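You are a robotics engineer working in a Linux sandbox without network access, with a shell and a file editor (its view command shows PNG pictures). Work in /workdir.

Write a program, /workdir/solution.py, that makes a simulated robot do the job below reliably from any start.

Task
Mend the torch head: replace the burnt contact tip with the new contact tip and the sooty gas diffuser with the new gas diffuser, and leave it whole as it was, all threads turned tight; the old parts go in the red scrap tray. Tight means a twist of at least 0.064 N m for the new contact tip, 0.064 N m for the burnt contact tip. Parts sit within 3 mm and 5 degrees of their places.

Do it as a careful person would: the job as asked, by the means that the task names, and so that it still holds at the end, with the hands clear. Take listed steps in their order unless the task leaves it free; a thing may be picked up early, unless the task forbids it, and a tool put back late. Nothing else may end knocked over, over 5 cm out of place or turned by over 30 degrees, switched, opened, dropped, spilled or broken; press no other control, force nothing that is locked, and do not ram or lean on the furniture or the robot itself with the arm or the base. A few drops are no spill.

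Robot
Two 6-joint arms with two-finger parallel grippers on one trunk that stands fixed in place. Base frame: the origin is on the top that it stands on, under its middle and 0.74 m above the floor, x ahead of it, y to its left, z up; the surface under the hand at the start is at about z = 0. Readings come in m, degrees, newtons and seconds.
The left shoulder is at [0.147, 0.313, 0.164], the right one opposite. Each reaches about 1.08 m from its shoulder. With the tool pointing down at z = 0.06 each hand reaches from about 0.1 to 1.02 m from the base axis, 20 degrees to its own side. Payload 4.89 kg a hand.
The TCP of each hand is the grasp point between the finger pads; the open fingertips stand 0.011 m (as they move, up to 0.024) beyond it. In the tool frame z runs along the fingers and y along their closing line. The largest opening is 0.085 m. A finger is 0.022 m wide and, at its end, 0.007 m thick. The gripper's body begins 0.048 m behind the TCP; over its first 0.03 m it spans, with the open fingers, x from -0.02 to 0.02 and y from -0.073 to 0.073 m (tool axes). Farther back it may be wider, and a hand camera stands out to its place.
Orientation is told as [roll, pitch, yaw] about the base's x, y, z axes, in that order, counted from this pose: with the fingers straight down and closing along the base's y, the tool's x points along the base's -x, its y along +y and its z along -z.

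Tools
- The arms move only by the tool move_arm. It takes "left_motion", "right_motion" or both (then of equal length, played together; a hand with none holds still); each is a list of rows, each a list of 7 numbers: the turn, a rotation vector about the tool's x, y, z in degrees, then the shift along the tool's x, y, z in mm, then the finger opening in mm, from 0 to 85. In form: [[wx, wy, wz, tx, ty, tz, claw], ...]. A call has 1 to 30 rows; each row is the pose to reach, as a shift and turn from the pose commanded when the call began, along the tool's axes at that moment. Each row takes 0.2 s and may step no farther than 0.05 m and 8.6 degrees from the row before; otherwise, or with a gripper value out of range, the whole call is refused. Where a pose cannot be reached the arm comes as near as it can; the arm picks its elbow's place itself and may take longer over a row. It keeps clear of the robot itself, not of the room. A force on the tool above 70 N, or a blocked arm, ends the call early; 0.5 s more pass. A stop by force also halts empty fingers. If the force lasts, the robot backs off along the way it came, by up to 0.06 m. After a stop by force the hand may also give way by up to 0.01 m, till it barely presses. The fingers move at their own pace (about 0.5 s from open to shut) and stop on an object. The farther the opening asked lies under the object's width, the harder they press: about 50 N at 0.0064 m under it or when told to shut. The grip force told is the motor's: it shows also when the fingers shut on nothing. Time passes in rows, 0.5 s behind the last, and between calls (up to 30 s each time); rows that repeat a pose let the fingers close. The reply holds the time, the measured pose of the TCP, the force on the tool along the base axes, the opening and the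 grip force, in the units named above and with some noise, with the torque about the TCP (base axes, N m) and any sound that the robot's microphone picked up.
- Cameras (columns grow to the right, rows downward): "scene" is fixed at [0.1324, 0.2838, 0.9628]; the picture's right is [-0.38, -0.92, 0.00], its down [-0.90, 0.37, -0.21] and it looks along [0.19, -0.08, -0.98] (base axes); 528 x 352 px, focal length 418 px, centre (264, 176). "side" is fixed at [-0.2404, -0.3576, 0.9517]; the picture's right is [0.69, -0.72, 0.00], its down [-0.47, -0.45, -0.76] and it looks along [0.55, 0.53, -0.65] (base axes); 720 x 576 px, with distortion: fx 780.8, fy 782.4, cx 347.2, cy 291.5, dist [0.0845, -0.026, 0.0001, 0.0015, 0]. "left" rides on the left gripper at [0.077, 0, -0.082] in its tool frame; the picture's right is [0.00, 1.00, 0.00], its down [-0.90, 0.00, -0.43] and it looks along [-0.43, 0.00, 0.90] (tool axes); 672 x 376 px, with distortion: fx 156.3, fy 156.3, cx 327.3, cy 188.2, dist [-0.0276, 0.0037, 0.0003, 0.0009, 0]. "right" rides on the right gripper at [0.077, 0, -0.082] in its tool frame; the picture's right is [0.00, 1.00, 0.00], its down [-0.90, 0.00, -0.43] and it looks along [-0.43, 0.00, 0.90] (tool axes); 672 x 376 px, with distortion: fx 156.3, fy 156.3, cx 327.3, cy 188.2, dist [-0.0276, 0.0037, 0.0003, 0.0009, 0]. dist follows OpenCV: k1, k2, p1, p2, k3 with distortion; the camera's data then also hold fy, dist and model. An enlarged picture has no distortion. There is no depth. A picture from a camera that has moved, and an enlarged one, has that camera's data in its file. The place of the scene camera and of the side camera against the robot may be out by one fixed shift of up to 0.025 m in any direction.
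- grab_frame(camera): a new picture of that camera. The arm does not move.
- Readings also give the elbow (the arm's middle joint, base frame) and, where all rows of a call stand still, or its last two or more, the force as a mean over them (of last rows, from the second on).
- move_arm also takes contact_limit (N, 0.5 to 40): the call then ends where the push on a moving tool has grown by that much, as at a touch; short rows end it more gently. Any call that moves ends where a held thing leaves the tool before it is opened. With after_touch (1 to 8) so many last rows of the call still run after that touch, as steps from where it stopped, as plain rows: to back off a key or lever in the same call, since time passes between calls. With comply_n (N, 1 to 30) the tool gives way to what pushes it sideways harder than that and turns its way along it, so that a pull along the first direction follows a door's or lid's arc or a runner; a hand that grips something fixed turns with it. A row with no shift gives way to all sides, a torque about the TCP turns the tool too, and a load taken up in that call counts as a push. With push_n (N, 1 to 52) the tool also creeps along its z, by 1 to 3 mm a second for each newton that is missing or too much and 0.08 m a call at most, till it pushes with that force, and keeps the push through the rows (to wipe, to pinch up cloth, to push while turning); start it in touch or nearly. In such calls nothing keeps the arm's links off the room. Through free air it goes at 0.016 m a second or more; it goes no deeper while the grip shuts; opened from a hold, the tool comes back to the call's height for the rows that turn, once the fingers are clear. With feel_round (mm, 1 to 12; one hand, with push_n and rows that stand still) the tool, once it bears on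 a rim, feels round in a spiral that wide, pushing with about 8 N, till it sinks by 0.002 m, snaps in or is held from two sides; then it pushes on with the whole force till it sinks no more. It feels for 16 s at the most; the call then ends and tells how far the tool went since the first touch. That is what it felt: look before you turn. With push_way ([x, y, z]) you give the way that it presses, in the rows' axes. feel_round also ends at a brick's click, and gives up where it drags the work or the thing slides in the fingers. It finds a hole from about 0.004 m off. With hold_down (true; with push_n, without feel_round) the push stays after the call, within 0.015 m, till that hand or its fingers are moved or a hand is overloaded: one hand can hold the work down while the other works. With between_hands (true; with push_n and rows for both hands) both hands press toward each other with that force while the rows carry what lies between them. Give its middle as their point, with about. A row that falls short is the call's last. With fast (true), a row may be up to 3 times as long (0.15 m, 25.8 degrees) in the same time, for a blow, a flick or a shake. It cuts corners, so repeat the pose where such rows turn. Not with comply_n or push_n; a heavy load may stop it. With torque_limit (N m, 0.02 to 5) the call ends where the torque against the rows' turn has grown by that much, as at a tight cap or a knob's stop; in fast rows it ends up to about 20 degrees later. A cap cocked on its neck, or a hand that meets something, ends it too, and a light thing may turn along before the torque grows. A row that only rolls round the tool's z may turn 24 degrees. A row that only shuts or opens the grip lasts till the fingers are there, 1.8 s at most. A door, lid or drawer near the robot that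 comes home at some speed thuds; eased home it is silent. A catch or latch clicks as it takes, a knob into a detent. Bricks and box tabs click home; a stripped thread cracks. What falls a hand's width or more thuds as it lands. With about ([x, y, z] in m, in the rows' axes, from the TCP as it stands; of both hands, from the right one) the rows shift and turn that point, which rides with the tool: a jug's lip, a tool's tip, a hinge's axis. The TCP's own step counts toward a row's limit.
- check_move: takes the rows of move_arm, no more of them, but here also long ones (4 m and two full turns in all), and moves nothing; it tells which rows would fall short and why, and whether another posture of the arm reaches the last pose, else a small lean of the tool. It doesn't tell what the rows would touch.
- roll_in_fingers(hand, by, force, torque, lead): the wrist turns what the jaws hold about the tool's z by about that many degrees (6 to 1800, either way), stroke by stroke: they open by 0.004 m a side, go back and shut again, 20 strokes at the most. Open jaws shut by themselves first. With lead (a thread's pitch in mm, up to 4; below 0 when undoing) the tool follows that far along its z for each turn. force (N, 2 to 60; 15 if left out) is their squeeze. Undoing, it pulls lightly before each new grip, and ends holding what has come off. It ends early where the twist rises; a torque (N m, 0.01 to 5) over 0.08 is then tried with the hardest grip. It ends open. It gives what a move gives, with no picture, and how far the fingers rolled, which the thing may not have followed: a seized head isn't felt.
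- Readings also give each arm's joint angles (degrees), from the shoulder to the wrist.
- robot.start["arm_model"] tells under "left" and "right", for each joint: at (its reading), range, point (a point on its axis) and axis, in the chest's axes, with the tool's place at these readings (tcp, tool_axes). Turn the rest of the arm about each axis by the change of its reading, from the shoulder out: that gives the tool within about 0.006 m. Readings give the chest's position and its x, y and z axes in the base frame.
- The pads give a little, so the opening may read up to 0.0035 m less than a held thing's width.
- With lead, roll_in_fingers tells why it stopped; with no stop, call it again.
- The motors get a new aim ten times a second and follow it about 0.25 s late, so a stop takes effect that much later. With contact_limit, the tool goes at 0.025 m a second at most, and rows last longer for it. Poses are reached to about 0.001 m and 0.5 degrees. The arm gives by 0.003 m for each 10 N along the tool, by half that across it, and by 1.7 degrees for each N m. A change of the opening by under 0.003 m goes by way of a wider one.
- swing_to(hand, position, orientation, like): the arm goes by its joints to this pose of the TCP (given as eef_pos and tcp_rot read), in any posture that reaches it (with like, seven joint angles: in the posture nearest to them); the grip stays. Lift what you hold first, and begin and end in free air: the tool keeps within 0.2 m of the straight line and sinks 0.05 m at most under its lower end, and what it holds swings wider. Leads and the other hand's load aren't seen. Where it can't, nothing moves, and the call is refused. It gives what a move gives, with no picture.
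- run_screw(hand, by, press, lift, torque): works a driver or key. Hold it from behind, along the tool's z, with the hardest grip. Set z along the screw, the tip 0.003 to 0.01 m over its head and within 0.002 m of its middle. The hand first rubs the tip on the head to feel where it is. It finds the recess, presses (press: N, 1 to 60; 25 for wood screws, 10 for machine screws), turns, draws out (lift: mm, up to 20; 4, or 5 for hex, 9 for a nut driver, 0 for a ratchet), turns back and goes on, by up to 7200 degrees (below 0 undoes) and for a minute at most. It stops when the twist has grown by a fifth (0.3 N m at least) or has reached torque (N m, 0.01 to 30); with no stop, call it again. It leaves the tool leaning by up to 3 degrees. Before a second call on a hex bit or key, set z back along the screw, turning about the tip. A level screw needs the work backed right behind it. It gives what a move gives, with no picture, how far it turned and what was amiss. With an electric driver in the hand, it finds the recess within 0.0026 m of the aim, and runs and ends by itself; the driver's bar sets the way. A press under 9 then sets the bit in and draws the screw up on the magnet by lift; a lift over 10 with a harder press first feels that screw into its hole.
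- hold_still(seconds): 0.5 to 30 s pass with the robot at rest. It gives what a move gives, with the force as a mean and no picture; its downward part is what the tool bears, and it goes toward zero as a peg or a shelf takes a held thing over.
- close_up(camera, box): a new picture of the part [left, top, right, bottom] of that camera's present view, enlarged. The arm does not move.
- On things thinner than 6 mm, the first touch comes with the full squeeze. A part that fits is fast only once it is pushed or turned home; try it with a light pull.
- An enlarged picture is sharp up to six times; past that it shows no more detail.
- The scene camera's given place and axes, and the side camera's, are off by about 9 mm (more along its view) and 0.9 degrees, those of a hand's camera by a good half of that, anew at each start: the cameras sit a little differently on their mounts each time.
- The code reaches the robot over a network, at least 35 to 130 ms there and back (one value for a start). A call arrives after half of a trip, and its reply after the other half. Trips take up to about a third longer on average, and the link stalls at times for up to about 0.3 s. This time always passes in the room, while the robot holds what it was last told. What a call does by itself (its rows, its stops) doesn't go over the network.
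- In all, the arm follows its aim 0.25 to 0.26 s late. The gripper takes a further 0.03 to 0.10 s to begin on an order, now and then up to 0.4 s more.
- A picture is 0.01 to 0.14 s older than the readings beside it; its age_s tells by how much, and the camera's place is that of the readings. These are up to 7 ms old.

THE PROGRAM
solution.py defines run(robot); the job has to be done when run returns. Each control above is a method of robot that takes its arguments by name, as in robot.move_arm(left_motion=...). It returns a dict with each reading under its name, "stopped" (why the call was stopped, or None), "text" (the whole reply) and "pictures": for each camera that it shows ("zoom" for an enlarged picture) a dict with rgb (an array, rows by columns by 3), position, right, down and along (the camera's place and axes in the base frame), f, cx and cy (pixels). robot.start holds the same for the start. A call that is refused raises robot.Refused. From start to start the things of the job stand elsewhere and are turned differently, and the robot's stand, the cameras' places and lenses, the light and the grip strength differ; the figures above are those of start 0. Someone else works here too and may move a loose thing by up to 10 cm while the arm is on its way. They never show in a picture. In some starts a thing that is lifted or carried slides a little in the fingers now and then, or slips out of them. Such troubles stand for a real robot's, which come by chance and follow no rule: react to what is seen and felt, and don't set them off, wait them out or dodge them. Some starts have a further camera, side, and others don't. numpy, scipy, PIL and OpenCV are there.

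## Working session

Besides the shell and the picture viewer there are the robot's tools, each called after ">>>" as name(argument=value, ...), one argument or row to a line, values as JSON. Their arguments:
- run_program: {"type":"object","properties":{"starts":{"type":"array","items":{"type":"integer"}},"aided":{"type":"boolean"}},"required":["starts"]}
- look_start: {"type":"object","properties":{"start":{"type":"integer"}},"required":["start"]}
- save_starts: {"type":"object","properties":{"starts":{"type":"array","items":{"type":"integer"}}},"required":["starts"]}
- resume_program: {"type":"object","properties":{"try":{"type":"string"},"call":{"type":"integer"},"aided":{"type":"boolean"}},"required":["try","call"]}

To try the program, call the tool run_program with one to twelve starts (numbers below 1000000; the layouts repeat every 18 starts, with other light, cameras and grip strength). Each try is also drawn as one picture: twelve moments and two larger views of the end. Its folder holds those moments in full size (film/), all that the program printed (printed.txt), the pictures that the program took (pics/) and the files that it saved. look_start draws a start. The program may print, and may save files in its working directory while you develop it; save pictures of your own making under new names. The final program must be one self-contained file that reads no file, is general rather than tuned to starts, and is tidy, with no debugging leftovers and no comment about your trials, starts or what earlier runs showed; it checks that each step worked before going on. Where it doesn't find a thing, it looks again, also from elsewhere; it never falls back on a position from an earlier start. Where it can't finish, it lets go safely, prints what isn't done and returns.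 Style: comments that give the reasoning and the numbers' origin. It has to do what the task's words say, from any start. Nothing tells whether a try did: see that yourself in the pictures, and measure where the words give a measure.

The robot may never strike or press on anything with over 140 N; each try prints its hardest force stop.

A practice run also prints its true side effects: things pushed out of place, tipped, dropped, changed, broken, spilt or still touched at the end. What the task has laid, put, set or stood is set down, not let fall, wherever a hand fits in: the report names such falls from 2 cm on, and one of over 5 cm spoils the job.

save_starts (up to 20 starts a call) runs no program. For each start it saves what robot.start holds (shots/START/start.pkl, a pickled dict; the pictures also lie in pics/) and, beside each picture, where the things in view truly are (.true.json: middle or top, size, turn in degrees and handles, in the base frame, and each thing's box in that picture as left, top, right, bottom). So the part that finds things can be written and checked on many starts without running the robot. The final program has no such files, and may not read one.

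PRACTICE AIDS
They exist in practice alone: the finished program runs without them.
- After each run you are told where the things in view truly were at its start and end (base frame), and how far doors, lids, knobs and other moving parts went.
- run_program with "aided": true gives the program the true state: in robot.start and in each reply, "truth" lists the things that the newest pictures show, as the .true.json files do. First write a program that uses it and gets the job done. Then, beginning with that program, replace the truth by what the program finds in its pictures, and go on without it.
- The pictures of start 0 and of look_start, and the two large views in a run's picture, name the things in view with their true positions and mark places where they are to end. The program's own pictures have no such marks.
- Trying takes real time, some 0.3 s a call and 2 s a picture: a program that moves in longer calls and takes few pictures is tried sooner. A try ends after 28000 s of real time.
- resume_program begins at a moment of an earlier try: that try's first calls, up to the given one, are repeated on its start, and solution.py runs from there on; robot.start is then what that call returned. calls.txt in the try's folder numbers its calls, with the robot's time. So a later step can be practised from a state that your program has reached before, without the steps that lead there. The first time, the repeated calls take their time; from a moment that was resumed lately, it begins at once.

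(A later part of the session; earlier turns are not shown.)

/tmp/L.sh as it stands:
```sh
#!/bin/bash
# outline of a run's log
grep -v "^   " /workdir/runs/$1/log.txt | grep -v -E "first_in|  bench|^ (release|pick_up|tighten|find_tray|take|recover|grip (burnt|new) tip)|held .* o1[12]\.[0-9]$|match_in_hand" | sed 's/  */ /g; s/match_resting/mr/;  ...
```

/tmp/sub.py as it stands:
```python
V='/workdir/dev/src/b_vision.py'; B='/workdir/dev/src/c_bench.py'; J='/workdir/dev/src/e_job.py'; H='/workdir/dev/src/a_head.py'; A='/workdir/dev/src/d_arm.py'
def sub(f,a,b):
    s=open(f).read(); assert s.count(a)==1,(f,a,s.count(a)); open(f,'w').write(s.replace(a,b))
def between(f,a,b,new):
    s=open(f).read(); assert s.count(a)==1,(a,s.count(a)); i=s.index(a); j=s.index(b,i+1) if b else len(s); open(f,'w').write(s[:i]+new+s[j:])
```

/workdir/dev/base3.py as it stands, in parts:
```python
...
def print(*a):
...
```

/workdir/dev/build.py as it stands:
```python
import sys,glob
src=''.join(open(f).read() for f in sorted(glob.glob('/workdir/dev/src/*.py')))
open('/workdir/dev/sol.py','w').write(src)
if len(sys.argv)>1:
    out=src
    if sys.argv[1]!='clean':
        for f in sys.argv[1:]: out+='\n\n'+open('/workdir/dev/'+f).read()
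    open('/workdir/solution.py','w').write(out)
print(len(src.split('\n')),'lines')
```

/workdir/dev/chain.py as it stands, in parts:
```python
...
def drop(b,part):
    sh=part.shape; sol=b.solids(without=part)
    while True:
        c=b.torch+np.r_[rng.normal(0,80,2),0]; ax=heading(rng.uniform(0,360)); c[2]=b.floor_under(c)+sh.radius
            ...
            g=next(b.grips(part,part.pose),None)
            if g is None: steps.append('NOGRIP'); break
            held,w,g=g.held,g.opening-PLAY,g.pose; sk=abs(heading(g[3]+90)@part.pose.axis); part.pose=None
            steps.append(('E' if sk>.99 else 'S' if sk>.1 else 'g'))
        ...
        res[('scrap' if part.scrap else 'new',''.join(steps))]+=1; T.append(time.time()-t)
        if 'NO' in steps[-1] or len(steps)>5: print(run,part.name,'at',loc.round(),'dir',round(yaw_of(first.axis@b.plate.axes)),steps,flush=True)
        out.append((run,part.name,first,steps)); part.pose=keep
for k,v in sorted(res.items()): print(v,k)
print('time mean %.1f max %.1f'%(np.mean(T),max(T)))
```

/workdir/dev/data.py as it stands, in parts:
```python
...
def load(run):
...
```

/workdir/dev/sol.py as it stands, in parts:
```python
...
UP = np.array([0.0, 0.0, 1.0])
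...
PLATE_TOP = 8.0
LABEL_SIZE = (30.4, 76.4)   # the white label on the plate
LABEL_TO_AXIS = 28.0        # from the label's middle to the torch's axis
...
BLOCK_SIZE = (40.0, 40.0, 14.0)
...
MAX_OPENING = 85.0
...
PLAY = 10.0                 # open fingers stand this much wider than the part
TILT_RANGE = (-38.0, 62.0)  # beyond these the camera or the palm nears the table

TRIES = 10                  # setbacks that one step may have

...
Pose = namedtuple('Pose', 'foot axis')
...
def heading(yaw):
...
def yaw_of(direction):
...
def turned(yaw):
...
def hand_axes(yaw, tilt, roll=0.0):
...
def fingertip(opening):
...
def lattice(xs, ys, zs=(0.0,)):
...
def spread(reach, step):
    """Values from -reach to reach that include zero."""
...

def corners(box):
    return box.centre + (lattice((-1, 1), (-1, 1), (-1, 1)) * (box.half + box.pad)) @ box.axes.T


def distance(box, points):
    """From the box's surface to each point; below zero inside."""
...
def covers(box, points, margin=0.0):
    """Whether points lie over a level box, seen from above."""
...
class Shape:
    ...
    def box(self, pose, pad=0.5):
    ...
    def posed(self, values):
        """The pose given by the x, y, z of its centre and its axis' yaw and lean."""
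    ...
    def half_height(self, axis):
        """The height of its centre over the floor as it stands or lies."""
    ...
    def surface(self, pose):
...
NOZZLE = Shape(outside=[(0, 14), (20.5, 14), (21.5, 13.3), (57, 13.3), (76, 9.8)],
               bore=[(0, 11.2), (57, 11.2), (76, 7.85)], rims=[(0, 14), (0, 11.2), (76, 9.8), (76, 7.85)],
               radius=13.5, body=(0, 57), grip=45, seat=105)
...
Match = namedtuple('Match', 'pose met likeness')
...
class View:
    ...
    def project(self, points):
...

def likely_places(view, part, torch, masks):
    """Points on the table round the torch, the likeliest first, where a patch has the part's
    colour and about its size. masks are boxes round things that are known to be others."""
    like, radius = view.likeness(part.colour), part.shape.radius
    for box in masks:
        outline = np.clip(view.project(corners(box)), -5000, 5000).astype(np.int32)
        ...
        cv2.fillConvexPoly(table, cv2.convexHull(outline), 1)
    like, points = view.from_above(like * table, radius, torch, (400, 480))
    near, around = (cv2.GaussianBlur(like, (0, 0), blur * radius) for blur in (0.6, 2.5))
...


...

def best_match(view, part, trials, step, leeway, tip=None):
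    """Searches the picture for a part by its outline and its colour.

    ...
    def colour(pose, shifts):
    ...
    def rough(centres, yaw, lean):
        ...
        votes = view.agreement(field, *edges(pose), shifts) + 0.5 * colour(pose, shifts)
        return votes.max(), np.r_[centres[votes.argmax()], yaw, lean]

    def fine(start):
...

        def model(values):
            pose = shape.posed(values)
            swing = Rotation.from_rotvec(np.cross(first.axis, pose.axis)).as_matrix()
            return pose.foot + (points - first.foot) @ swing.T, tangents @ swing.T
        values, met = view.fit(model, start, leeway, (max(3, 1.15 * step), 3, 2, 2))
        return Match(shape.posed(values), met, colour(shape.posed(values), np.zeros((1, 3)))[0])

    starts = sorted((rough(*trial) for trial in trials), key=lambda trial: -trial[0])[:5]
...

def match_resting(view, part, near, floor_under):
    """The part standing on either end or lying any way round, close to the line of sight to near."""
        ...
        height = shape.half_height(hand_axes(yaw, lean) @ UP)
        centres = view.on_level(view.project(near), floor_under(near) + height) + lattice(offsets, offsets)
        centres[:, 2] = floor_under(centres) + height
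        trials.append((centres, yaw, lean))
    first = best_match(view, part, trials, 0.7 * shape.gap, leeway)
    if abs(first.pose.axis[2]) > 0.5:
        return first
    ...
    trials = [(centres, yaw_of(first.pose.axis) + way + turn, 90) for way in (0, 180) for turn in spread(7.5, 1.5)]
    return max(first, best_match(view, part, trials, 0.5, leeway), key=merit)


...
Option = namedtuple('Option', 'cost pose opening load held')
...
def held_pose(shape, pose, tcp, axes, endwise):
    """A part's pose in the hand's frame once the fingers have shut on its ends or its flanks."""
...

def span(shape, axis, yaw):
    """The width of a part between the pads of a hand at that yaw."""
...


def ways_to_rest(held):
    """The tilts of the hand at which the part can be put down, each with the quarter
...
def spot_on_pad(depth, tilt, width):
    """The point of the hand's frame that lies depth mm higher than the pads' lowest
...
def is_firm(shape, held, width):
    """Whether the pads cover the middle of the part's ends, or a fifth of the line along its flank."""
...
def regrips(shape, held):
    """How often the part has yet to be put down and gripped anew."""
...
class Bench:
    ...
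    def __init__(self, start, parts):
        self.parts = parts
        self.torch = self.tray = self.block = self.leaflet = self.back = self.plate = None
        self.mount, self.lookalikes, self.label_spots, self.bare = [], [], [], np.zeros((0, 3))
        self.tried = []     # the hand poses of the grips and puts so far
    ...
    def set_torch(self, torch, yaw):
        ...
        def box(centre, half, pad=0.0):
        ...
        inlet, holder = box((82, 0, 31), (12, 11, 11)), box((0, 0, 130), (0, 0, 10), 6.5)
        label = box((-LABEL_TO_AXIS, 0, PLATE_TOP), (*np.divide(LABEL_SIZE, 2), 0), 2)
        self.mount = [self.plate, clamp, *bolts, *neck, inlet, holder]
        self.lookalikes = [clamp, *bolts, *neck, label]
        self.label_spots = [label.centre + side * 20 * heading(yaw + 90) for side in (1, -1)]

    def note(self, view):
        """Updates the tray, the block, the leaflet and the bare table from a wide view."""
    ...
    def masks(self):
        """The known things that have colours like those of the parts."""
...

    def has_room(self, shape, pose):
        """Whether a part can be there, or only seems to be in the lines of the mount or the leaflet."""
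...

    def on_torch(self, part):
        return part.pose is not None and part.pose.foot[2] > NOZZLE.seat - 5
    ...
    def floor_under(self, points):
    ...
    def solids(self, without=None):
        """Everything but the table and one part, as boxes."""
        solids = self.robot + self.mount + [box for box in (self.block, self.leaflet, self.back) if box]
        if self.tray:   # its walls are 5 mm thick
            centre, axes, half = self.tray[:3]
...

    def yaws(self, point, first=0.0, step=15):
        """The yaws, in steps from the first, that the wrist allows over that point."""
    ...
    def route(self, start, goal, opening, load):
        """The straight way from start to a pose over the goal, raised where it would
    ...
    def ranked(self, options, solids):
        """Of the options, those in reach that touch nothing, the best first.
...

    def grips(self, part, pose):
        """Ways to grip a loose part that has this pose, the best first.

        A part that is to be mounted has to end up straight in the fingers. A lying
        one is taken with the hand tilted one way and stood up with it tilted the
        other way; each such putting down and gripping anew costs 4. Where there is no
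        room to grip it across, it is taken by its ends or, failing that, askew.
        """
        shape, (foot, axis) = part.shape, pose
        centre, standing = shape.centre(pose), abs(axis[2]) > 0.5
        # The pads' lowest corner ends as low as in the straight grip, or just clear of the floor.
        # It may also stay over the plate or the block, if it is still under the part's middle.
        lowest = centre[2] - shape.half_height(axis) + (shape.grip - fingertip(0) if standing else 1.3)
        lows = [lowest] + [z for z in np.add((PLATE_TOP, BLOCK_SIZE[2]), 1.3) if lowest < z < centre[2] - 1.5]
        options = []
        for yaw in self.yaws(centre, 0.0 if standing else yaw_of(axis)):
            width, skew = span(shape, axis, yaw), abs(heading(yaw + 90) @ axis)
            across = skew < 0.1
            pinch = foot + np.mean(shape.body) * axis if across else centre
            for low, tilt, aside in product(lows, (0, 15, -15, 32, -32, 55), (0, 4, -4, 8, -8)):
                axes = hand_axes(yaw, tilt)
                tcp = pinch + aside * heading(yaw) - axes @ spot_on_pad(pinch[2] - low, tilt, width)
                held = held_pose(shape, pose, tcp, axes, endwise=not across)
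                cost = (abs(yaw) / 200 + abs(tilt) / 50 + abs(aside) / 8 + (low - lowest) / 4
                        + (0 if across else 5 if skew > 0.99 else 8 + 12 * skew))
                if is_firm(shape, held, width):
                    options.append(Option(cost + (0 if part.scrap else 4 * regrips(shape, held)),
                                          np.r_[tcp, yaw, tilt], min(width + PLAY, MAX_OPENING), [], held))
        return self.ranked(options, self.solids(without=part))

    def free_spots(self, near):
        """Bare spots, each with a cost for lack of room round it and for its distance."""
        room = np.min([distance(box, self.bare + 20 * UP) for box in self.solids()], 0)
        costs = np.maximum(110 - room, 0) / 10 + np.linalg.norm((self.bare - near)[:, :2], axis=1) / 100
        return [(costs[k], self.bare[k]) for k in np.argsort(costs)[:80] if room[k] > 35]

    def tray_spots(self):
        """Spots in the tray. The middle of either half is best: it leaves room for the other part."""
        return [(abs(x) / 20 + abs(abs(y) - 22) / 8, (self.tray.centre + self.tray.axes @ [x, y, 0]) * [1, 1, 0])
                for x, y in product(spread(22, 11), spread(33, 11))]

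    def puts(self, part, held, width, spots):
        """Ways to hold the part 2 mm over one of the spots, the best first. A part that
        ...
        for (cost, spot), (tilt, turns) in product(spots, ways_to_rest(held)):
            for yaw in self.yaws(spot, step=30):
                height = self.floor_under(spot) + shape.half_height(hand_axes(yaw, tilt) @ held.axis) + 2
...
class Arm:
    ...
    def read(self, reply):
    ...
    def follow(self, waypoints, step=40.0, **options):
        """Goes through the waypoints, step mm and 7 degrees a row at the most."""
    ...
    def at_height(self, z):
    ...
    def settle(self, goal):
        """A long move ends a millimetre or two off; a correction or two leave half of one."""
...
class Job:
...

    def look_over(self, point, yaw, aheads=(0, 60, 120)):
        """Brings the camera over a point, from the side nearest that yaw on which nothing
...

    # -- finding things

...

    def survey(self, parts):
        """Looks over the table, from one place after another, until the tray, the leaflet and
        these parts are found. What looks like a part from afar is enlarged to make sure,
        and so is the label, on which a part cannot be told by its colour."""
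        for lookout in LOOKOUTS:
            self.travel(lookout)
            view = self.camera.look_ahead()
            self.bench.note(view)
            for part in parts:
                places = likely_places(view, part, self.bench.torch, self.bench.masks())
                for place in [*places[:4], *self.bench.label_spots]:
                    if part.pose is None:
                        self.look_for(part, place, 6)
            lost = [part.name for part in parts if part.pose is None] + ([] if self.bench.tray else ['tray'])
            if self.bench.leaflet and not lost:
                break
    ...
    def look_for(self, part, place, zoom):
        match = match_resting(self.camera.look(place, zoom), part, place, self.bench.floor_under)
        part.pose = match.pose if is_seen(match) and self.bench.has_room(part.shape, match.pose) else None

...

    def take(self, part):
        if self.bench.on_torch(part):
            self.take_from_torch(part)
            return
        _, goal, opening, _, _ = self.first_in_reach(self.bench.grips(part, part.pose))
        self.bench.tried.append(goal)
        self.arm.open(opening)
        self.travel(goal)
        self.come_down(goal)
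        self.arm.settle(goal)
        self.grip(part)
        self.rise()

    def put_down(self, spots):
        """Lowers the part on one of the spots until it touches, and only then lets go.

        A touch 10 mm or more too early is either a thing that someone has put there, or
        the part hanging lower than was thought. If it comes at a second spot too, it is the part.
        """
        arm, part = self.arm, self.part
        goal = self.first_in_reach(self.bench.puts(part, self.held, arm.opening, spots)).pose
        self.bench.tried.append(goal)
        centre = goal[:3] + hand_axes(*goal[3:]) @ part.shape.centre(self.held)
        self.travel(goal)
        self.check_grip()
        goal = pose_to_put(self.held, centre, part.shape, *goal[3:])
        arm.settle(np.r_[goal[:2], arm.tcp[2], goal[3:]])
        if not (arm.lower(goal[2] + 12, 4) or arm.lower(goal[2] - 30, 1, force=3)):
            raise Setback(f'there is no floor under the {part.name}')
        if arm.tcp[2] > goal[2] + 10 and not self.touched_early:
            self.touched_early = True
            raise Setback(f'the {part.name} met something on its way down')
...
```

```bash
cd /workdir && cat > /tmp/ed3.py <<'EOF'
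import sys; sys.path.insert(0,'/tmp')
from sub import *
# --- no askew grips
between(B,"def span(shape, axis, yaw):","def ways_to_rest(","")
between(B,"    def grips(self, part, pose):","    def free_spots(",
'''    def grips(self, part, pose):
        """Ways to grip a loose part that has this pose, the best first.

        A part that is to be mounted has to end up straight in the fingers. A lying
        one is taken with the hand tilted one way and stood up with it tilted the
        other way; each such putting down and gripping anew costs 4. Where there is no
        room to grip it across, it is taken by its ends.
        """
        shape, (foot, axis) = part.shape, pose
        centre, standing = shape.centre(pose), abs(axis[2]) > 0.5
        # The pads' lowest corner ends as low as in the straight grip, or just clear of the floor.
        # It may also stay over the plate or the block, if it is still under the part's middle.
        lowest = centre[2] - shape.half_height(axis) + (shape.grip - fingertip(0) if standing else 1.3)
        lows = [lowest] + [z for z in np.add((PLATE_TOP, BLOCK_SIZE[2]), 1.3) if lowest < z < centre[2] - 1.5]
        options = []
        for yaw in self.yaws(centre, 0.0, 15) if standing else self.yaws(centre, yaw_of(axis), 90):
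            endwise = abs(heading(yaw + 90) @ axis) > 0.5
            width = shape.length if endwise else 2 * shape.radius
            pinch = centre if endwise else foot + np.mean(shape.body) * axis
            for low, tilt, aside in product(lows, TILTS, spread(16, 4)):
                axes = hand_axes(yaw, tilt)
                tcp = pinch + aside * heading(yaw) - axes @ spot_on_pad(pinch[2] - low, tilt, width)
                held = held_pose(shape, pose, tcp, axes, endwise)
                cost = abs(yaw) / 200 + abs(tilt) / 50 + abs(aside) / 8 + (low - lowest) / 4 + 5 * endwise
                if is_firm(shape, held, width):
                    options.append(Option(cost + (0 if part.scrap else 4 * regrips(shape, held)),
                                          np.r_[tcp, yaw, tilt], min(width + PLAY, MAX_OPENING), [], held))
        return self.ranked(options, self.solids(without=part))

    def presses(self, part):
        """Ways to set the shut fingers on top of a part, the best first."""
        shape, (foot, axis) = part.shape, part.pose
        points = [shape.centre(part.pose)] if abs(axis[2]) > 0.5 else foot + np.linspace(*shape.body, 3)[:, None] * axis
        options = []
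        for point, yaw, tilt in product(points, self.yaws(foot, yaw_of(axis), 30), TILTS):
            tcp = point + (shape.half_height(axis) + 1) * UP - hand_axes(yaw, tilt) @ spot_on_pad(0, tilt, 0)
            options.append(Option(abs(yaw) / 200 + abs(tilt) / 20, np.r_[tcp, yaw, tilt], 0, [], None))
        return self.ranked(options, self.solids(without=part))

    def way_out(self, part):
        """The shift of 30 mm along which a part has the most room. Lengthwise is better
        than crosswise, where a lying part rolls out from under the fingers."""
        def cost(way):
            path = ends + np.linspace(0.2, 1, 5)[:, None, None] * 30 * way
            gaps = np.array([distance(box, path).min(1) for box in walls]) - shape.radius
            return np.exp(-gaps / 10).sum() * (1 if standing else 2 - (way @ axis) ** 2)
        shape, (foot, axis) = part.shape, part.pose
        standing = abs(axis[2]) > 0.5
        ends = foot + np.linspace(0.2, 0.8, 5)[:, None] * shape.length * axis
        walls = [box for box in self.solids(without=part) if corners(box)[:, 2].max() > self.floor_under(foot) + 1]
        return 30 * min((heading(yaw_of(axis) + turn) for turn in range(0, 360, 30)), key=cost)

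''')
sub(B,"def yaws(self, point, first=0.0, step=15):","def yaws(self, point, first, step):")
sub(B,"self.yaws(spot, step=30)","self.yaws(spot, 0.0, 30)")
sub(H,"""TILT_RANGE = (-38.0, 62.0)  # beyond these the camera or the palm nears the table
""","""TILT_RANGE = (-38.0, 62.0)  # beyond these the camera or the palm nears the table
TILTS = (0, 15, -15, 32, -32, 55)   # tried for a grip; the last two lie about a quarter turn apart
""")
between(B,"    def tray_spots(self):","    def puts(",
'''    def tray_spots(self):
        """Spots on the tray's floor and, for when the hand does not fit in that deep, 12 mm over it."""
        spots = self.tray.centre * [1, 1, 0] + lattice(spread(24, 12), spread(36, 12), (0, 12)) @ self.tray.axes.T
        return [(spot[2], spot) for spot in spots]

''')
# --- columns
sub(H,"def corners(box):",'''def pillar(box):
    """A level box drawn out down to the table."""
    top = box.centre[2] + box.half[2]
    return box._replace(centre=np.r_[box.centre[:2], top / 2], half=np.r_[box.half[:2], top / 2])


def corners(box):''')
sub(B,'''        """Everything but the table and one part, as boxes."""
        solids = self.robot + self.mount + [box for box in (self.block, self.leaflet, self.back) if box]
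''','''        """Everything but the table and one part, as boxes. The hand comes straight down,
        so the room under the mount's overhangs is of no use to it."""
        solids = self.robot + [pillar(box) for box in self.mount]
        solids += [box for box in (self.block, self.leaflet, self.back) if box]
''')
# --- blind spots, can_be
sub(B,"""        label = box((-LABEL_TO_AXIS, 0, PLATE_TOP), (*np.divide(LABEL_SIZE, 2), 0), 2)
""","""        self.label = box((-LABEL_TO_AXIS, 0, PLATE_TOP), (*np.divide(LABEL_SIZE, 2), 0), 2)
""")
sub(B,"""        self.lookalikes = [clamp, *bolts, *neck, label]
        self.label_spots = [label.centre + side * 20 * heading(yaw + 90) for side in (1, -1)]
""","""        self.lookalikes = [clamp, *bolts, *neck, self.label]
        # On the label and round the neck's foot a part does not stand out by its colour.
        self.blind_spots = torch + lattice((-LABEL_TO_AXIS, 10), (-20, 20), [PLATE_TOP]) @ turned(yaw).T
""")
sub(B,"self.mount, self.lookalikes, self.label_spots, self.bare","self.mount, self.lookalikes, self.blind_spots, self.bare")
sub(B,"self.back = self.plate = None","self.back = self.plate = self.label = None")
between(B,"    def has_room(self, shape, pose):","    def on_torch(",
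'''    def can_rest(self, shape, pose):
        """Whether a part can rest there. What lies inside the mount or the leaflet, or within
        3 degrees of square on the label, is only made up of their edges and print."""
        centre, fixed = shape.centre(pose), self.mount + ([self.leaflet] if self.leaflet else [])
        if covers(self.label, centre) and abs(pose.axis @ self.label.axes)[:2].max() > np.cos(np.radians(3)):
            return False
        return min(distance(box, centre) for box in fixed) > shape.radius / 2

''')
sub(V,"def best_match(view, part, trials, step, leeway, tip=None):","def best_match(view, part, trials, step, leeway, possible=lambda shape, pose: True, tip=None):")
sub(V,"""        return votes.max(), np.r_[centres[votes.argmax()], yaw, lean]
""","""        best = np.r_[centres[votes.argmax()], yaw, lean]
        return votes.max() * possible(shape, shape.posed(best)), best
""")
sub(V,"""        return Match(shape.posed(values), met, colour(shape.posed(values), np.zeros((1, 3)))[0])
""","""        pose = shape.posed(values)
        return Match(pose, met * possible(shape, pose), colour(pose, np.zeros((1, 3)))[0])
""")
sub(V,"def match_resting(view, part, near, floor_under):","def match_resting(view, part, near, bench):")
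sub(V,"view.project(near), floor_under(near) + height)","view.project(near), bench.floor_under(near) + height)")
sub(V,"centres[:, 2] = floor_under(centres)","centres[:, 2] = bench.floor_under(centres)")
sub(V,"0.7 * shape.gap, leeway)\n","0.7 * shape.gap, leeway, bench.can_rest)\n")
sub(V,"best_match(view, part, trials, 0.5, leeway), key=merit)","best_match(view, part, trials, 0.5, leeway, bench.can_rest), key=merit)")
sub(J,"part, place, self.bench.floor_under)","part, place, self.bench)")
sub(J," and self.bench.has_room(part.shape, match.pose)","")
between(J,"    def survey(self, parts):","            lost = ",
'''    def survey(self, parts):
        """Looks over the table, from one place after another, until the tray, the leaflet and
        these parts are found. What looks like a part from afar is enlarged to make sure;
        in a second round, so are the blind spots on the plate."""
        bench = self.bench
        for second_round, lookout in product((False, True), LOOKOUTS):
            self.travel(lookout)
            view = self.camera.look_ahead()
            bench.note(view)
            for part in parts:
                for place in bench.blind_spots if second_round else likely_places(view, part, bench)[:4]:
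                    if part.pose is None:
                        self.look_for(part, place, 6)
''')
sub(J,"([] if self.bench.tray else ['tray'])\n            if self.bench.leaflet and not lost:","([] if bench.tray else ['tray'])\n            if bench.leaflet and not lost:")
sub(V,'''def likely_places(view, part, torch, masks):
    """Points on the table round the torch, the likeliest first, where a patch has the part's
    colour and about its size. masks are boxes round things that are known to be others."""''','''def likely_places(view, part, bench):
    """Points on the table round the torch, the likeliest first, where a patch has the part's
    colour and about its size, and is not known to be another thing."""''')
sub(V,"for box in masks:","for box in bench.masks():")
sub(V,"radius, torch, (400, 480))","radius, bench.torch, (400, 480))")
# --- look_over, drag
between(J,"    def look_over(self","    # -- finding things",
'''    def look_over(self, point, yaw, aheads=(0, 60, 120, -60)):
        """Brings the camera over a point, from the side nearest that yaw on which the mount
        is least in the line of sight. The hand is one of aheads beyond the point: the
        camera sees 140 mm back, and so also where the hand has no room."""
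        def poses():
            turns = sorted(self.bench.yaws(point, yaw, 45), key=lambda other: abs(other - yaw))
            for margin, ahead, turn in product((8, 0, -8), aheads, turns):
                pose = self.route(np.r_[point + ahead * heading(turn) + 70 * UP, turn, 0])[-1]
                sight = np.linspace(point, pose[:3] + turned(turn) @ self.camera.mount[0], 30)[4:]
                if min(distance(box, sight).min() for box in self.bench.mount) > margin:
                    yield Option(0, pose, self.arm.opening, [], self.held)
        self.travel(self.first_in_reach(poses()).pose)

''')
between(J,"    def take(self, part):","    def put_down(",
'''    def take(self, part):
        if self.bench.on_torch(part):
            self.take_from_torch(part)
            return
        try:
            grip = self.first_in_reach(self.bench.grips(part, part.pose))
        except Setback:
            self.drag_out(part)
            raise
        self.go_down_to(grip)
        self.grip(part)
        self.rise()

    def go_down_to(self, option):
        self.bench.tried.append(option.pose)
        self.arm.open(option.opening)
        self.travel(option.pose)
        self.come_down(option.pose)
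        self.arm.settle(option.pose)

    def drag_out(self, part):
        """Where the fingers have no room round a part, they press on it with a few
        newtons and draw it into the open: the pads hold it better than the floor does."""
        arm, shift = self.arm, self.bench.way_out(part)
        self.go_down_to(self.first_in_reach(self.bench.presses(part)))
        arm.lower(arm.tcp[2] - 5, 1, force=3)
        arm.follow([arm.pose + np.r_[shift, 0, 0]], 3, contact_limit=8)
        part.pose = Pose(part.pose.foot + shift / 2, part.pose.axis)
        self.rise()

''')
EOF
python3 /tmp/ed3.py && python3 dev/build.py && python3 - <<'EOF'
import re
s=open('/workdir/dev/chain.py').read()
s=s.replace("""            if g is None: steps.append('NOGRIP'); break
""","""            for d in range(4):
                if g is not None: break
                pr=next(b.presses(part),None)
                if pr is None: steps.append('NOPRESS'); break
                w=b.way_out(part); ax=part.pose.axis
                if abs(ax[2])<.5: w=(w@ax)*ax+0.3*(w-(w@ax)*ax)
                sol=b.solids(without=part); f0=b.floor_under(part.shape.centre(part.pose))
                for q in range(10):
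                    p=Pose(part.pose.foot+w/10,ax); pts=part.shape.surface(p)+0.6*UP
                    if min(distance(x,pts).min() for x in b.mount+sol[len(b.robot)+len(b.mount):])<0: break
                    part.pose=p
                f1=b.floor_under(part.shape.centre(part.pose))
                steps.append('D%d'%abs(pr.pose[4])); 
                if f1<f0:
                    p=Pose(part.pose.foot+w*0.7+(f1-f0)*UP,ax); part.pose=p
                g=next(b.grips(part,part.pose),None)
            if g is None: steps.append('NOGRIP'); break
""").replace("sol=b.solids(without=part)\n    while","sol=b.solids(without=part); sol=b.robot+b.mount+sol[len(b.robot)+len(b.mount):]\n    while")
s=s.replace("len(steps)>5","len(steps)>6").replace("for k,v in sorted(res.items()): print(v,k)","print(sorted((k[0][0]+':'+k[1],v) for k,v in res.items()))")
open('/workdir/dev/chain.py','w').write(s)
EOF
export OMP_NUM_THREADS=1; (timeout 550 python3 dev/chain.py 1 40 > /tmp/c1.txt & timeout 550 python3 dev/chain.py 2 40 > /tmp/c2.txt; wait; cat /tmp/c1.txt /tmp/c2.txt)
```

```text
1635 lines
012_start10 sd at [  1. -22.  18.] dir 174 ['NOPRESS', 'NOGRIP']
014_start2 bt at [76.  2. 14.] dir 81 ['NOPRESS', 'NOGRIP']
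012_start16 sd at [101.  30.  10.] dir 133 ['D15', 'D15', 'D15', 'D15', 'NOGRIP']
012_start5 nt at [125.  21.   6.] dir -104 ['D0', 'D0', 'E', 'p', 'g', 'p', 'g']
012_start2 nt at [111. -80.   6.] dir 104 ['D55', 'D55', 'E', 'p', 'g', 'p', 'g']
012_start16 bt at [116. -70.   6.] dir -45 ['D0', 'D0', 'D0', 'D0', 'NOGRIP']
012_start16 nd at [97. 79. 10.] dir -127 ['D0', 'D0', 'D0', 'D0', 'NOGRIP']
014_start2 sd at [-8. 13. 18.] dir 50 ['NOPRESS', 'NOGRIP']
014_start3 nd at [104. -79.  10.] dir -55 ['D0', 'D0', 'D0', 'D0', 'NOGRIP']
014_start3 sd at [144. 229.  10.] dir -175 ['D55', 'D55', 'D55', 'D55', 'NOGRIP']
012_start13 bt at [ 0. -8. 14.] dir -174 ['NOPRESS', 'NOGRIP']
012_start0 sd at [109.  23.  10.] dir 55 ['D0', 'D0', 'D0', 'D0', 'NOGRIP']
012_start0 nt at [119.  71.   6.] dir -113 ['D0', 'D0', 'D0', 'D0', 'NOGRIP']
```

```bash
cd /workdir && cat > dev/mkresume.py <<'EOF'
"""mkresume.py RUN 'python lines using job' : solution.py that goes on from a state of that run"""
import sys,pickle,subprocess
run=sys.argv[1]; R=pickle.load(open(f'/workdir/runs/{run}/shots.pkl','rb')); S=pickle.load(open('/workdir/shots/0/start.pkl','rb'))
s=R['shots'][-1]; pic={k:v for k,v in S['pictures']['right'].items() if k!='rgb'}
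L=lambda v: v.tolist() if hasattr(v,'tolist') else v
src=f'''
def _run(robot):
    st=dict(robot.start); r=robot.hold_still(seconds=0.5); st.update(r)
    st['arm_model']={ {k:dict(point=L(S['arm_model'][k]['point'])) for k in ('left','right')} !r}
    st['chest position']={L(S['chest position'])!r}
    st['pictures']=dict(right=dict({ {k:L(pic[k]) for k in ('f','cx','cy','position','right','down','along')} !r}, rgb=np.zeros((376,672,3))))
    st['pictures']['right'].update({{k:v for k,v in robot.grab_frame(camera='right')['pictures']['right'].items()}})
    robot.start=st; _STATE['t']=r['time']; LIMIT[0]=r['time']+900
    job=Job(robot); _STATE['job']=job
    job.camera.mount=(np.array({L(s['mount'][0])!r}),np.array({L(s['mount'][1])!r})); job.camera.white=np.array({L(s['white'])!r})
    job.bench.set_torch(np.array({L(R['torch'])!r}),{float(R['yaw'])!r})
'''+''.join('    '+l+'\n' for l in sys.argv[2].split('\n'))
open('/workdir/dev/_resume.py','w').write(src)
print(subprocess.run(['python3','/workdir/dev/build.py','harness.py','_resume.py'],capture_output=True,text=True).stdout)
EOF
awk '$0 ~ / 38[0-9]\.[0-9]/' runs/025_start2/calls.txt | head -8; head -3 runs/025_start2/calls.txt
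python3 dev/mkresume.py 025_start2 "job.attempt('stock', job.take_stock)
job.attempt('scrap', job.scrap, job.old_tip)" && tail -12 solution.py | cut -c1-200
```

```text
225 380.6 s move_arm
226 381.8 s move_arm
227 382.6 s move_arm
228 383.3 s move_arm
229 385.8 s move_arm
230 386.8 s hold_still
231 386.9 s close_up
232 389.6 s move_arm
1 4.8 s move_arm
2 9.3 s move_arm
3 11.9 s move_arm
1635 lines

def _run(robot):
    st=dict(robot.start); r=robot.hold_still(seconds=0.5); st.update(r)
    st['arm_model']={'left': {'point': [[0.06, 0.42, 0.0], [0.1475, 0.3133, 0.0], [0.1475, 0.3133, 0.0], [-0.0638, 0.3095, 0.3914], [0.2372, 0.5562, 0.4382], [0.3177, 0.4579, 0.4382], [0.3951, 0.5213,
    st['chest position']=[-0.0001, 0.0001, 0.1638]
    st['pictures']=dict(right=dict({'f': 156.3, 'cx': 327.3, 'cy': 188.2, 'position': [0.3082, 0.0483, 0.4797], 'right': [0.0005, 1.0, 0.0006], 'down': [0.9032, -0.0006, 0.4292], 'along': [0.4292, 0.0
    st['pictures']['right'].update({k:v for k,v in robot.grab_frame(camera='right')['pictures']['right'].items()})
    robot.start=st; _STATE['t']=r['time']; LIMIT[0]=r['time']+900
    job=Job(robot); _STATE['job']=job
    job.camera.mount=(np.array([-80.14718228232024, -0.2910137888685569, 71.46567126117219]),np.array([[0.0032605018423809075, 0.9999788565925923, 0.005959715036354985], [0.9030783266369927, -0.005477
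    job.bench.set_torch(np.array([385.09937120926037, 95.0135586839106, 0.0]),0.07924980636561739)
    job.attempt('stock', job.take_stock)
    job.attempt('scrap', job.scrap, job.old_tip)
```

```bash
cd /workdir && python3 dev/mkresume.py 025_start2 "job.attempt('stock', job.survey, [job.nozzle, job.old_diffuser, job.new_tip, job.new_diffuser])
job.attempt('scrap', job.scrap, job.old_tip)"
```

```text
1635 lines
```

>>> resume_program(
  try="025_start2",
  call=229,
  aided=true,
)

```text
start 2: the program ran to its end; ended at 485 s after 63 calls; force stops 0; side effects: diffuser worn was dropped, not set down; picture: runs/026_start2/film.png
truly, at the start (base frame, m): new gas diffuser middle [0.278, 0.035, 0.014], turned -47.0 degrees; new contact tip middle [0.429, -0.124, 0.02], turned 174.0 degrees; shroud nozzle middle [0.385, 0.095, 0.143], turned -90.0 degrees; burnt contact tip middle [0.385, 0.095, 0.157], turned -90.0 degrees; red scrap tray top [0.378, 0.247, 0.004], turned -70.0 degrees; torch leaflet middle [0.599, 0.004, 0.133], turned -85.0 degrees; wooden tip block middle [0.344, -0.002, 0.007], turned -100.0 degrees; red scrap tray middle [0.378, 0.247, 0.011], turned -70.0 degrees
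truly, at the end (base frame, m): new gas diffuser middle [0.279, 0.015, 0.014], turned -33.0 degrees; new contact tip middle [0.429, -0.124, 0.02], turned 174.0 degrees; shroud nozzle middle [0.215, 0.145, 0.038], turned -90.0 degrees; burnt contact tip middle [0.38, 0.243, 0.01], turned 120.0 degrees; sooty gas diffuser middle [0.393, -0.044, 0.01], turned -165.0 degrees; red scrap tray top [0.378, 0.247, 0.004], turned -70.0 degrees; red scrap tray middle [0.378, 0.247, 0.011], turned -70.0 degrees; wooden tip block middle [0.344, -0.002, 0.007], turned -100.0 degrees; torch leaflet middle [0.599, 0.004, 0.133], turned -85.0 degrees
sim 484 s, real 143 s, 14 pictures
```

```bash
cd /workdir && /tmp/L.sh 026_start2 | head -50
```

```text
== attempt stock t=387
 survey t=387
 mr #0 shot1 nozzle met 0.29 like 0.34 c [276.4 25.9 38. ] [-0. -0. 1.] err [ 61.4 -119.1 -0. ] tilt 0 (1.4s)
 mr #1 shot2 nozzle met 0.82 like 0.88 c [215.5 144.9 38. ] [0. 0. 1.] err [ 0.5 -0.1 -0. ] tilt 0 (1.4s)
 mr #2 shot3 sooty diffuser met 0.66 like 0.83 c [394.1 -43.8 10. ] [-0.27 0.96 -0. ] err [1.1 0.2 0. ] tilt 90 (1.6s)
 mr #3 shot4 new tip met 0.89 like 0.81 c [ 429.7 -123.1 20. ] [-0. 0. 1.] err [ 0.7 0.9 -0. ] tilt 0 (2.5s)
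 mr #4 shot5 new diffuser met 0.92 like 0.83 c [279.7 15.5 14. ] [-0. -0. -1.] err [0.7 0.5 0. ] tilt 0 (1.1s)
== attempt scrap burnt tip t=406
 chose [434.5 246.9 181. 0. 0. ] open 22 cost 0.0 (1.4s)
 find burnt tip t=411
 mt #5 shot7 burnt tip met 0.32 like 0.00 c [384.1 95.9 161.4] [ 0. -0. 1.] err [107.1 38.9 155.4] tilt 90 (0.2s)
 survey t=416
 mr #6 shot9 burnt tip met 0.79 like 0.83 c [276.6 57.9 6. ] [-0.85 -0.53 0. ] err [-0.4 0.9 -0. ] tilt 90 (3.4s)
 chose [276.6 57.9 116. 0. 0. ] open 22 cost 0.0 (2.9s)
 mr #7 shot10 burnt tip met 0.82 like 0.82 c [276.9 57.6 5.8] [-0.85 -0.52 0. ] err [-0.1 0.6 -0.2] tilt 90 (3.2s)
 chose [287.9 64.4 25.1 31.6 0. ] open 22 cost 1.7 (3.7s)
 chose [433.9 247. 181. 0. 0. ] open 12 cost 0.0 (0.7s)
 put_down t=456
 chose [389.5 253.6 31.5 30. -0.4] open 22 cost 0.2 (5.9s)
 chose [433.3 247.1 181. 0. 0. ] open 22 cost 0.0 (0.5s)
 find burnt tip t=481
 chose [378.2 247.2 111.9 0. 0. ] open 22 cost 0.0 (0.8s)
 mr #8 shot13 burnt tip met 0.84 like 0.74 c [380.5 243.5 9.8] [-0.87 -0.5 0. ] err [ 0.5 0.5 -0.2] tilt 90 (3.2s)
```

```bash
cd /workdir && cat > dev/dragtest.py <<'EOF'
# ======== development only: how far does a drag take a part
LIMIT[0] = 2000
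def _run(robot):
    global TILTS
    rng = np.random.default_rng(int(robot.start['pictures']['right']['rgb'].sum()))
    job = Job(robot); arm, b = job.arm, job.bench
    for step in [('left', job.clear_the_way), ('torch', job.measure_torch), ('stock', job.take_stock)]:
        assert job.attempt(*step)
    ALL = TILTS; way_out = b.way_out
    def drags(part, n):
        global TILTS
        for k in range(n):
            job.find(part); p0 = part.pose; c0 = part.shape.centre(p0)
            TILTS = ([0, 32, 55, -32][(k + rng.integers(4)) % 4],)
            turn = [0, 0, 90, 30][rng.integers(4)]
            way = heading(yaw_of(p0.axis) + turn); way = way if way @ (b.torch + [-150, 0, 0] - c0) > 0 else -way
            b.way_out = lambda part: 30 * way
            try: job.drag_out(part)
            except Setback as e: print('  setback', e); job.recover()
            t = TILTS; TILTS = ALL
            job.find(part); d = part.shape.centre(part.pose) - c0
            print('DRAG', part.name, 'standing' if abs(p0.axis[2]) > .5 else 'lying', 'tilt', t, 'turn', turn, 'along %.0f aside %.0f' % (d @ way, d @ np.cross(UP, way)), 'now', 'standing' if abs(part.pose.axis[2]) > .5 else 'lying')
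    def lay(part):
        job.pick_up(part); spot = b.free_spots(b.torch + [-150, 0, 0])[0][1]
        job.travel(np.r_[spot[:2], 100, 0, 0]); job.travel(np.r_[spot[:2], 100, 0, 55]); arm.follow([arm.at_height(42 if part.shape is not NOZZLE else 50)], 10)
        job.release(); job.rise(); part.pose = None
    for part in (job.new_tip, job.new_diffuser, job.nozzle):
        if part is job.nozzle: job.attempt('aside', job.set_aside, part)
        job.attempt('d', drags, part, 1); job.attempt('lay', lay, part); job.attempt('d', drags, part, 4)
    job.attempt('clear', job.clear_the_hand)
EOF
python3 dev/build.py harness.py dragtest.py
```

```text
1635 lines
```

>>> run_program(
  starts=[6,10],
  aided=true,
)

```text
start 6: the program ran to its end; ended at 853 s after 587 calls; force stops 0; side effects: none; picture: runs/027_start6/film.png
truly, at the start (base frame, m): new gas diffuser middle [0.286, 0.029, 0.014], turned -80.0 degrees; new contact tip middle [0.259, 0.095, 0.02], turned 131.0 degrees; shroud nozzle middle [0.385, 0.095, 0.143], turned -90.0 degrees; burnt contact tip middle [0.385, 0.095, 0.157], turned -90.0 degrees; red scrap tray top [0.352, 0.303, 0.004], turned -96.0 degrees; torch leaflet middle [0.605, 0.092, 0.133], turned -91.0 degrees; wooden tip block middle [0.445, -0.081, 0.007], turned -56.0 degrees; red scrap tray middle [0.352, 0.303, 0.011], turned -96.0 degrees
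truly, at the end (base frame, m): new gas diffuser middle [0.223, -0.004, 0.01], turned -89.0 degrees; new contact tip middle [0.207, 0.111, 0.006], turned 88.0 degrees; shroud nozzle middle [0.179, 0.222, 0.013], turned -90.0 degrees; burnt contact tip middle [0.385, 0.095, 0.157], turned -90.0 degrees; sooty gas diffuser middle [0.385, 0.095, 0.141], turned -91.0 degrees; red scrap tray top [0.352, 0.303, 0.004], turned -96.0 degrees; torch leaflet middle [0.605, 0.092, 0.133], turned -91.0 degrees; red scrap tray middle [0.352, 0.303, 0.011], turned -96.0 degrees; wooden tip block middle [0.445, -0.081, 0.007], turned -56.0 degrees
DRAG new tip standing tilt (55,) turn 0 along -0 aside 0 now standing
lay: stopped in row 10 (right hand): the arm was blocked (hand on something outside); the commanded pose is now the measured one
lay: stopped in row 9 (right hand): the arm was blocked (hand on something outside); the commanded pose is now the measured one
lay: stopped in row 10 (right hand): the arm was blocked (hand on something outside); the commanded pose is now the measured one
lay: stopped in row 10 (right hand): the arm was blocked (hand on something outside); the commanded pose is now the measured one
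lay: stopped in row 10 (right hand): the arm was blocked (hand on something outside); the commanded pose is now the measured one
lay: stopped in row 9 (right hand): the arm was blocked (hand on something outside); the commanded pose is now the measured one
lay: stopped in row 10 (right hand): the arm was blocked (hand on something outside); the commanded pose is now the measured one
lay: stopped in row 10 (right hand): the arm was blocked (hand on something outside); the commanded pose is now the measured one
lay: stopped in row 10 (right hand): the arm was blocked (hand on something outside); the commanded pose is now the measured one
lay: stopped in row 10 (right hand): the arm was blocked (hand on something outside); the commanded pose is now the measured one
DRAG new tip standing tilt (32,) turn 0 along 0 aside 0 now standing
DRAG new tip standing tilt (32,) turn 0 along 22 aside -1 now lying
DRAG new tip lying tilt (-32,) turn 90 along 0 aside 0 now lying
DRAG new tip lying tilt (32,) turn 90 along 3 aside 0 now lying
DRAG new diffuser standing tilt (55,) turn 30 along 2 aside -1 now standing
DRAG new diffuser lying tilt (-32,) turn 0 along 0 aside -1 now lying
DRAG new diffuser lying tilt (55,) turn 0 along 1 aside 0 now lying
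DRAG new diffuser lying tilt (32,) turn 90 along -0 aside -2 now lying
DRAG new diffuser lying tilt (32,) turn 0 along 2 aside -0 now lying
DRAG nozzle standing tilt (0,) turn 0 along -0 aside 0 now standing
DRAG nozzle lying tilt (0,) turn 0 along -0 aside -0 now lying
DRAG nozzle lying tilt (55,) turn 30 along 20 aside -1 now lying
DRAG nozzle lying tilt (0,) turn 0 along 0 aside -1 now lying
DRAG nozzle lying tilt (-32,) turn 90 along 7 aside 0 now lying
sim 853 s, real 1098 s, 59 pictures

start 10: the program ran to its end; ended at 2001 s after 1298 calls; force stops 9, the hardest at 70 N; side effects: none; picture: runs/027_start10/film.png
truly, at the start (base frame, m): new gas diffuser middle [0.278, -0.024, 0.014], turned -149.0 degrees; new contact tip middle [0.356, 0.016, 0.02], turned 109.0 degrees; shroud nozzle middle [0.335, 0.195, 0.143], turned -90.0 degrees; burnt contact tip middle [0.335, 0.195, 0.157], turned -90.0 degrees; red scrap tray top [0.337, 0.407, 0.004], turned -85.0 degrees; red scrap tray middle [0.337, 0.407, 0.011], turned -85.0 degrees; wooden tip block middle [0.299, 0.049, 0.007], turned -63.0 degrees
truly, at the end (base frame, m): new gas diffuser middle [0.169, 0.074, 0.01], turned 88.0 degrees; new contact tip middle [0.186, 0.187, 0.006], turned 89.0 degrees; shroud nozzle middle [0.336, 0.195, 0.143], turned -80.0 degrees; burnt contact tip middle [0.335, 0.195, 0.157], turned -90.0 degrees; red scrap tray top [0.337, 0.407, 0.004], turned -85.0 degrees; wooden tip block middle [0.299, 0.049, 0.007], turned -63.0 degrees; torch leaflet middle [0.549, 0.24, 0.133], turned -98.0 degrees
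turn 0 along 2 aside -0 now lying
DRAG new tip lying tilt (32,) turn 0 along 9 aside -0 now lying
DRAG new tip lying tilt (0,) turn 0 along 11 aside 2 now lying
DRAG new tip lying tilt (55,) turn 0 along 10 aside -0 now lying
DRAG new diffuser standing tilt (32,) turn 90 along 1 aside -1 now standing
DRAG new diffuser lying tilt (0,) turn 90 along 6 aside 0 now lying
DRAG new diffuser lying tilt (0,) turn 0 along 1 aside 1 now lying
DRAG new diffuser lying tilt (32,) turn 0 along 3 aside -1 now lying
DRAG new diffuser lying tilt (-32,) turn 90 along 5 aside 0 now lying
aside: the nozzle does not show from close by
aside: the nozzle does not show from close by
aside: the nozzle does not show from close by
aside: the nozzle does not show from close by
Traceback (most recent call last):
  File "solution.py", line 1718, in run
    try: _run(_Proxy(robot))
         ~~~~^^^^^^^^^^^^^^^
  File "solution.py", line 1757, in _run
    if part is job.nozzle: job.attempt('aside', job.set_aside, part)
                           ~~~~~~~~~~~^^^^^^^^^^^^^^^^^^^^^^^^^^^^^^
  File "solution.py", line 1698, in g
    try: r = f(self, *a, **k)
             ~^^^^^^^^^^^^^^^
  File "solution.py", line 1592, in attempt
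    action(*parts)
    ~~~~~~^^^^^^^^
  File "solution.py", line 1392, in set_aside
    self.pick_up(part)
    ~~~~~~~~~~~~^^^^^^
  File "solution.py", line 1332, in pick_up
    self.find(part)
    ~~~~~~~~~^^^^^^
  File "solution.py", line 1698, in g
    try: r = f(self, *a, **k)
             ~^^^^^^^^^^^^^^^
  File "solution.py", line 1288, in find
    self.survey([part])
    ~~~~~~~~~~~^^^^^^^^
  File "solution.py", line 1698, in g
    try: r = f(self, *a, **k)
             ~^^^^^^^^^^^^^^^
  File "solution.py", line 1257, in survey
    self.look_for(part, place, 6)
    ~~~~~~~~~~~~~^^^^^^^^^^^^^^^^
  File "solution.py", line 1268, in look_for
    match = match_resting(self.camera.look(place, zoom), part, place, self.bench)
                          ~~~~~~~~~~~~~~~~^^^^^^^^^^^^^
  File "solution.py", line 1711, in _look2
    v = _look(self, *a, **k)
  File "solution.py", line 1137, in look
    picture = arm.robot.close_up(camera=arm.side, box=box)['pictures']['zoom']
              ~~~~~~~~~~~~~~~~~~^^^^^^^^^^^^^^^^^^^^^^^^^^
  File "solution.py", line 1654, in call
    if _STATE['t'] > LIMIT[0]: raise KeyboardInterrupt('too long')
                               ^^^^^^^^^^^^^^^^^^^^^^^^^^^^^^^^^^^
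KeyboardInterrupt: too long

sim 2001 s, real 3298 s, 445 pictures
```

```bash
cd /workdir; grep -n "blocked\|force on the tool passed\|above 70" runs/027_start6/log.txt | head -3 | cut -c1-250; grep -n "stopped in row" runs/027_start10/log.txt | grep -v "change" | head -12 | cut -c1-220;  grep -n "mt\|match_on_torch" runs/027_start10/log.txt | grep nozzle | head -5 | cut -c1-200
```

```text
95:   124.7 mv11 [ -0.3  -0.    0.  -85.1   0.3  60.    0. ]  -> [186.7 119.9  79.6] [ 1.9 53.5  1.9] F [ 0.1  0.4 -0.2] T-0.01 o11.7 g56 stopped in row 10 (right hand): the arm was blocked (hand on 
101:   136.0 mv11 [ -0.2   0.    0.  -85.9   0.2  60.2   0. ]  -> [187.9 117.1  83.3] [ 2.5 53.5  2. ] F [-0.5  0.3 -0.6] T-0.01 o11.7 g56 stopped in row 9 (right hand): the arm was blocked (hand on  
107:   147.3 mv11 [ -0.5  -0.   -0.  -86.3   0.5  60.    0. ]  -> [187.3 119.5  82.9] [ 1.8 54.   1.2] F [-0.1  0.  -0.1] T0.00 o11.7 g56 stopped in row 10 (right hand): the arm was blocked (hand on 
77:   110.6 mv13 [  -0.3    0.    -0.  -100.1    0.4   69.3    0. ]  -> [162.3 186.2 102.2] [ 2.2 52.   0.6] F [-2.9  3.4  5.4] T0.21 o11.7 g47 stopped in row 9 (right hand): the force on the tool passed  
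83:   122.0 mv13 [ -0.3   0.   -0.  -99.6   0.4  70.5   0. ]  -> [163.2 186.2 100.6] [ 0.5 52.  -0.6] F [-4.5 -2.5  1.8] T-0.44 o11.7 g47 stopped in row 9 (right hand): the force on the tool passed  
89:   132.7 mv13 [  0.3   0.   -0.  -99.6  -0.4  69.7   0. ]  -> [164.5 184.9 106.6] [ 1.2 53.   0.3] F [-0.2  0.   0.9] T0.00 o11.7 g47 stopped in row 8 (right hand): the force on the tool passed  
95:   143.8 mv13 [ -0.6   0.    0.  -99.4   0.7  70.1   0. ]  -> [162.7 184.7  98.5] [ 1.  52.1 -0.9] F [-0.4 -0.4 -0.3] T-0.04 o11.7 g46 stopped in row 9 (right hand): the force on the tool passed  
101:   155.0 mv13 [ -0.2   0.    0.  -99.5   0.2  69.7   0. ]  -> [161.6 185.3  96.8] [ 1.5 50.3  0.1] F [-0.2  2.   2. ] T0.08 o11.7 g47 stopped in row 10 (right hand): the force on the tool passed 
107:   165.7 mv13 [ -0.    0.    0.  -98.7   0.   68.6   0. ]  -> [163.8 186.1 103. ] [ 1.2 52.6 -0.1] F [-3.7 -2.4  4.1] T-0.36 o11.7 g47 stopped in row 9 (right hand): the force on the tool passed  
113:   176.6 mv13 [ -0.4  -0.   -0.  -99.2   0.5  69.2   0. ]  -> [164.4 185.7 101.2] [ 0.7 52.1 -0.9] F [0.3 0.  0.5] T0.01 o11.7 g47 stopped in row 9 (right hand): the force on the tool passed  
119:   187.2 mv13 [  0.5  -0.   -0.  -99.4  -0.6  69.6   0. ]  -> [164.4 186.2 103.3] [ 0.7 51.8  0.2] F [-1.8  0.6 -0.9] T-0.04 o11.7 g47 stopped in row 9 (right hand): the force on the tool passed  
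125:   198.0 mv13 [ -0.    0.    0.  -99.7   0.   69.3   0. ]  -> [165.1 186.2 103.7] [ 0.6 52.  -0.4] F [ 1.8  0.6 -2.2] T0.06 o11.7 g46 stopped in row 9 (right hand): the force on the tool passed  
127:   199.8 mv5 [ 0.6 -0.   0.   7.9  0.1 -6.2  0. ]  -> [164.5 186.3 114.9] [ 0.6 52.5  0.2] F [ 0.4 -0.5 -0.4] T0.03 o0.0 g38 stopped in row 5 (right hand): the held thing left the tool; ['heard: thud']
390:  match_on_torch #28 shot35 nozzle met 0.57 like 0.67 c [336.  196.1 144.6] axis [0.01 0.   1.  ] err [0.  1.1 1.6] tilt 2 (0.2s)
611:  match_on_torch #98 shot132 nozzle met 0.53 like 0.59 c [336.1 195.9 144.6] axis [0.01 0.   1.  ] err [0.1 0.9 1.6] tilt 2 (0.2s)
840:  match_on_torch #172 shot233 nozzle met 0.56 like 0.59 c [335.6 196.2 145. ] axis [ 0.01 -0.    1.  ] err [-0.4  1.2  2. ] tilt 2 (0.2s)
1065:  match_on_torch #244 shot332 nozzle met 0.49 like 0.57 c [336.1 196.1 144.1] axis [0. 0. 1.] err [0.1 1.1 1.1] tilt 2 (0.2s)
1290:  match_on_torch #316 shot431 nozzle met 0.53 like 0.60 c [336.1 196.  144.6] axis [0. 0. 1.] err [0.1 1.  1.6] tilt 2 (0.3s)
```

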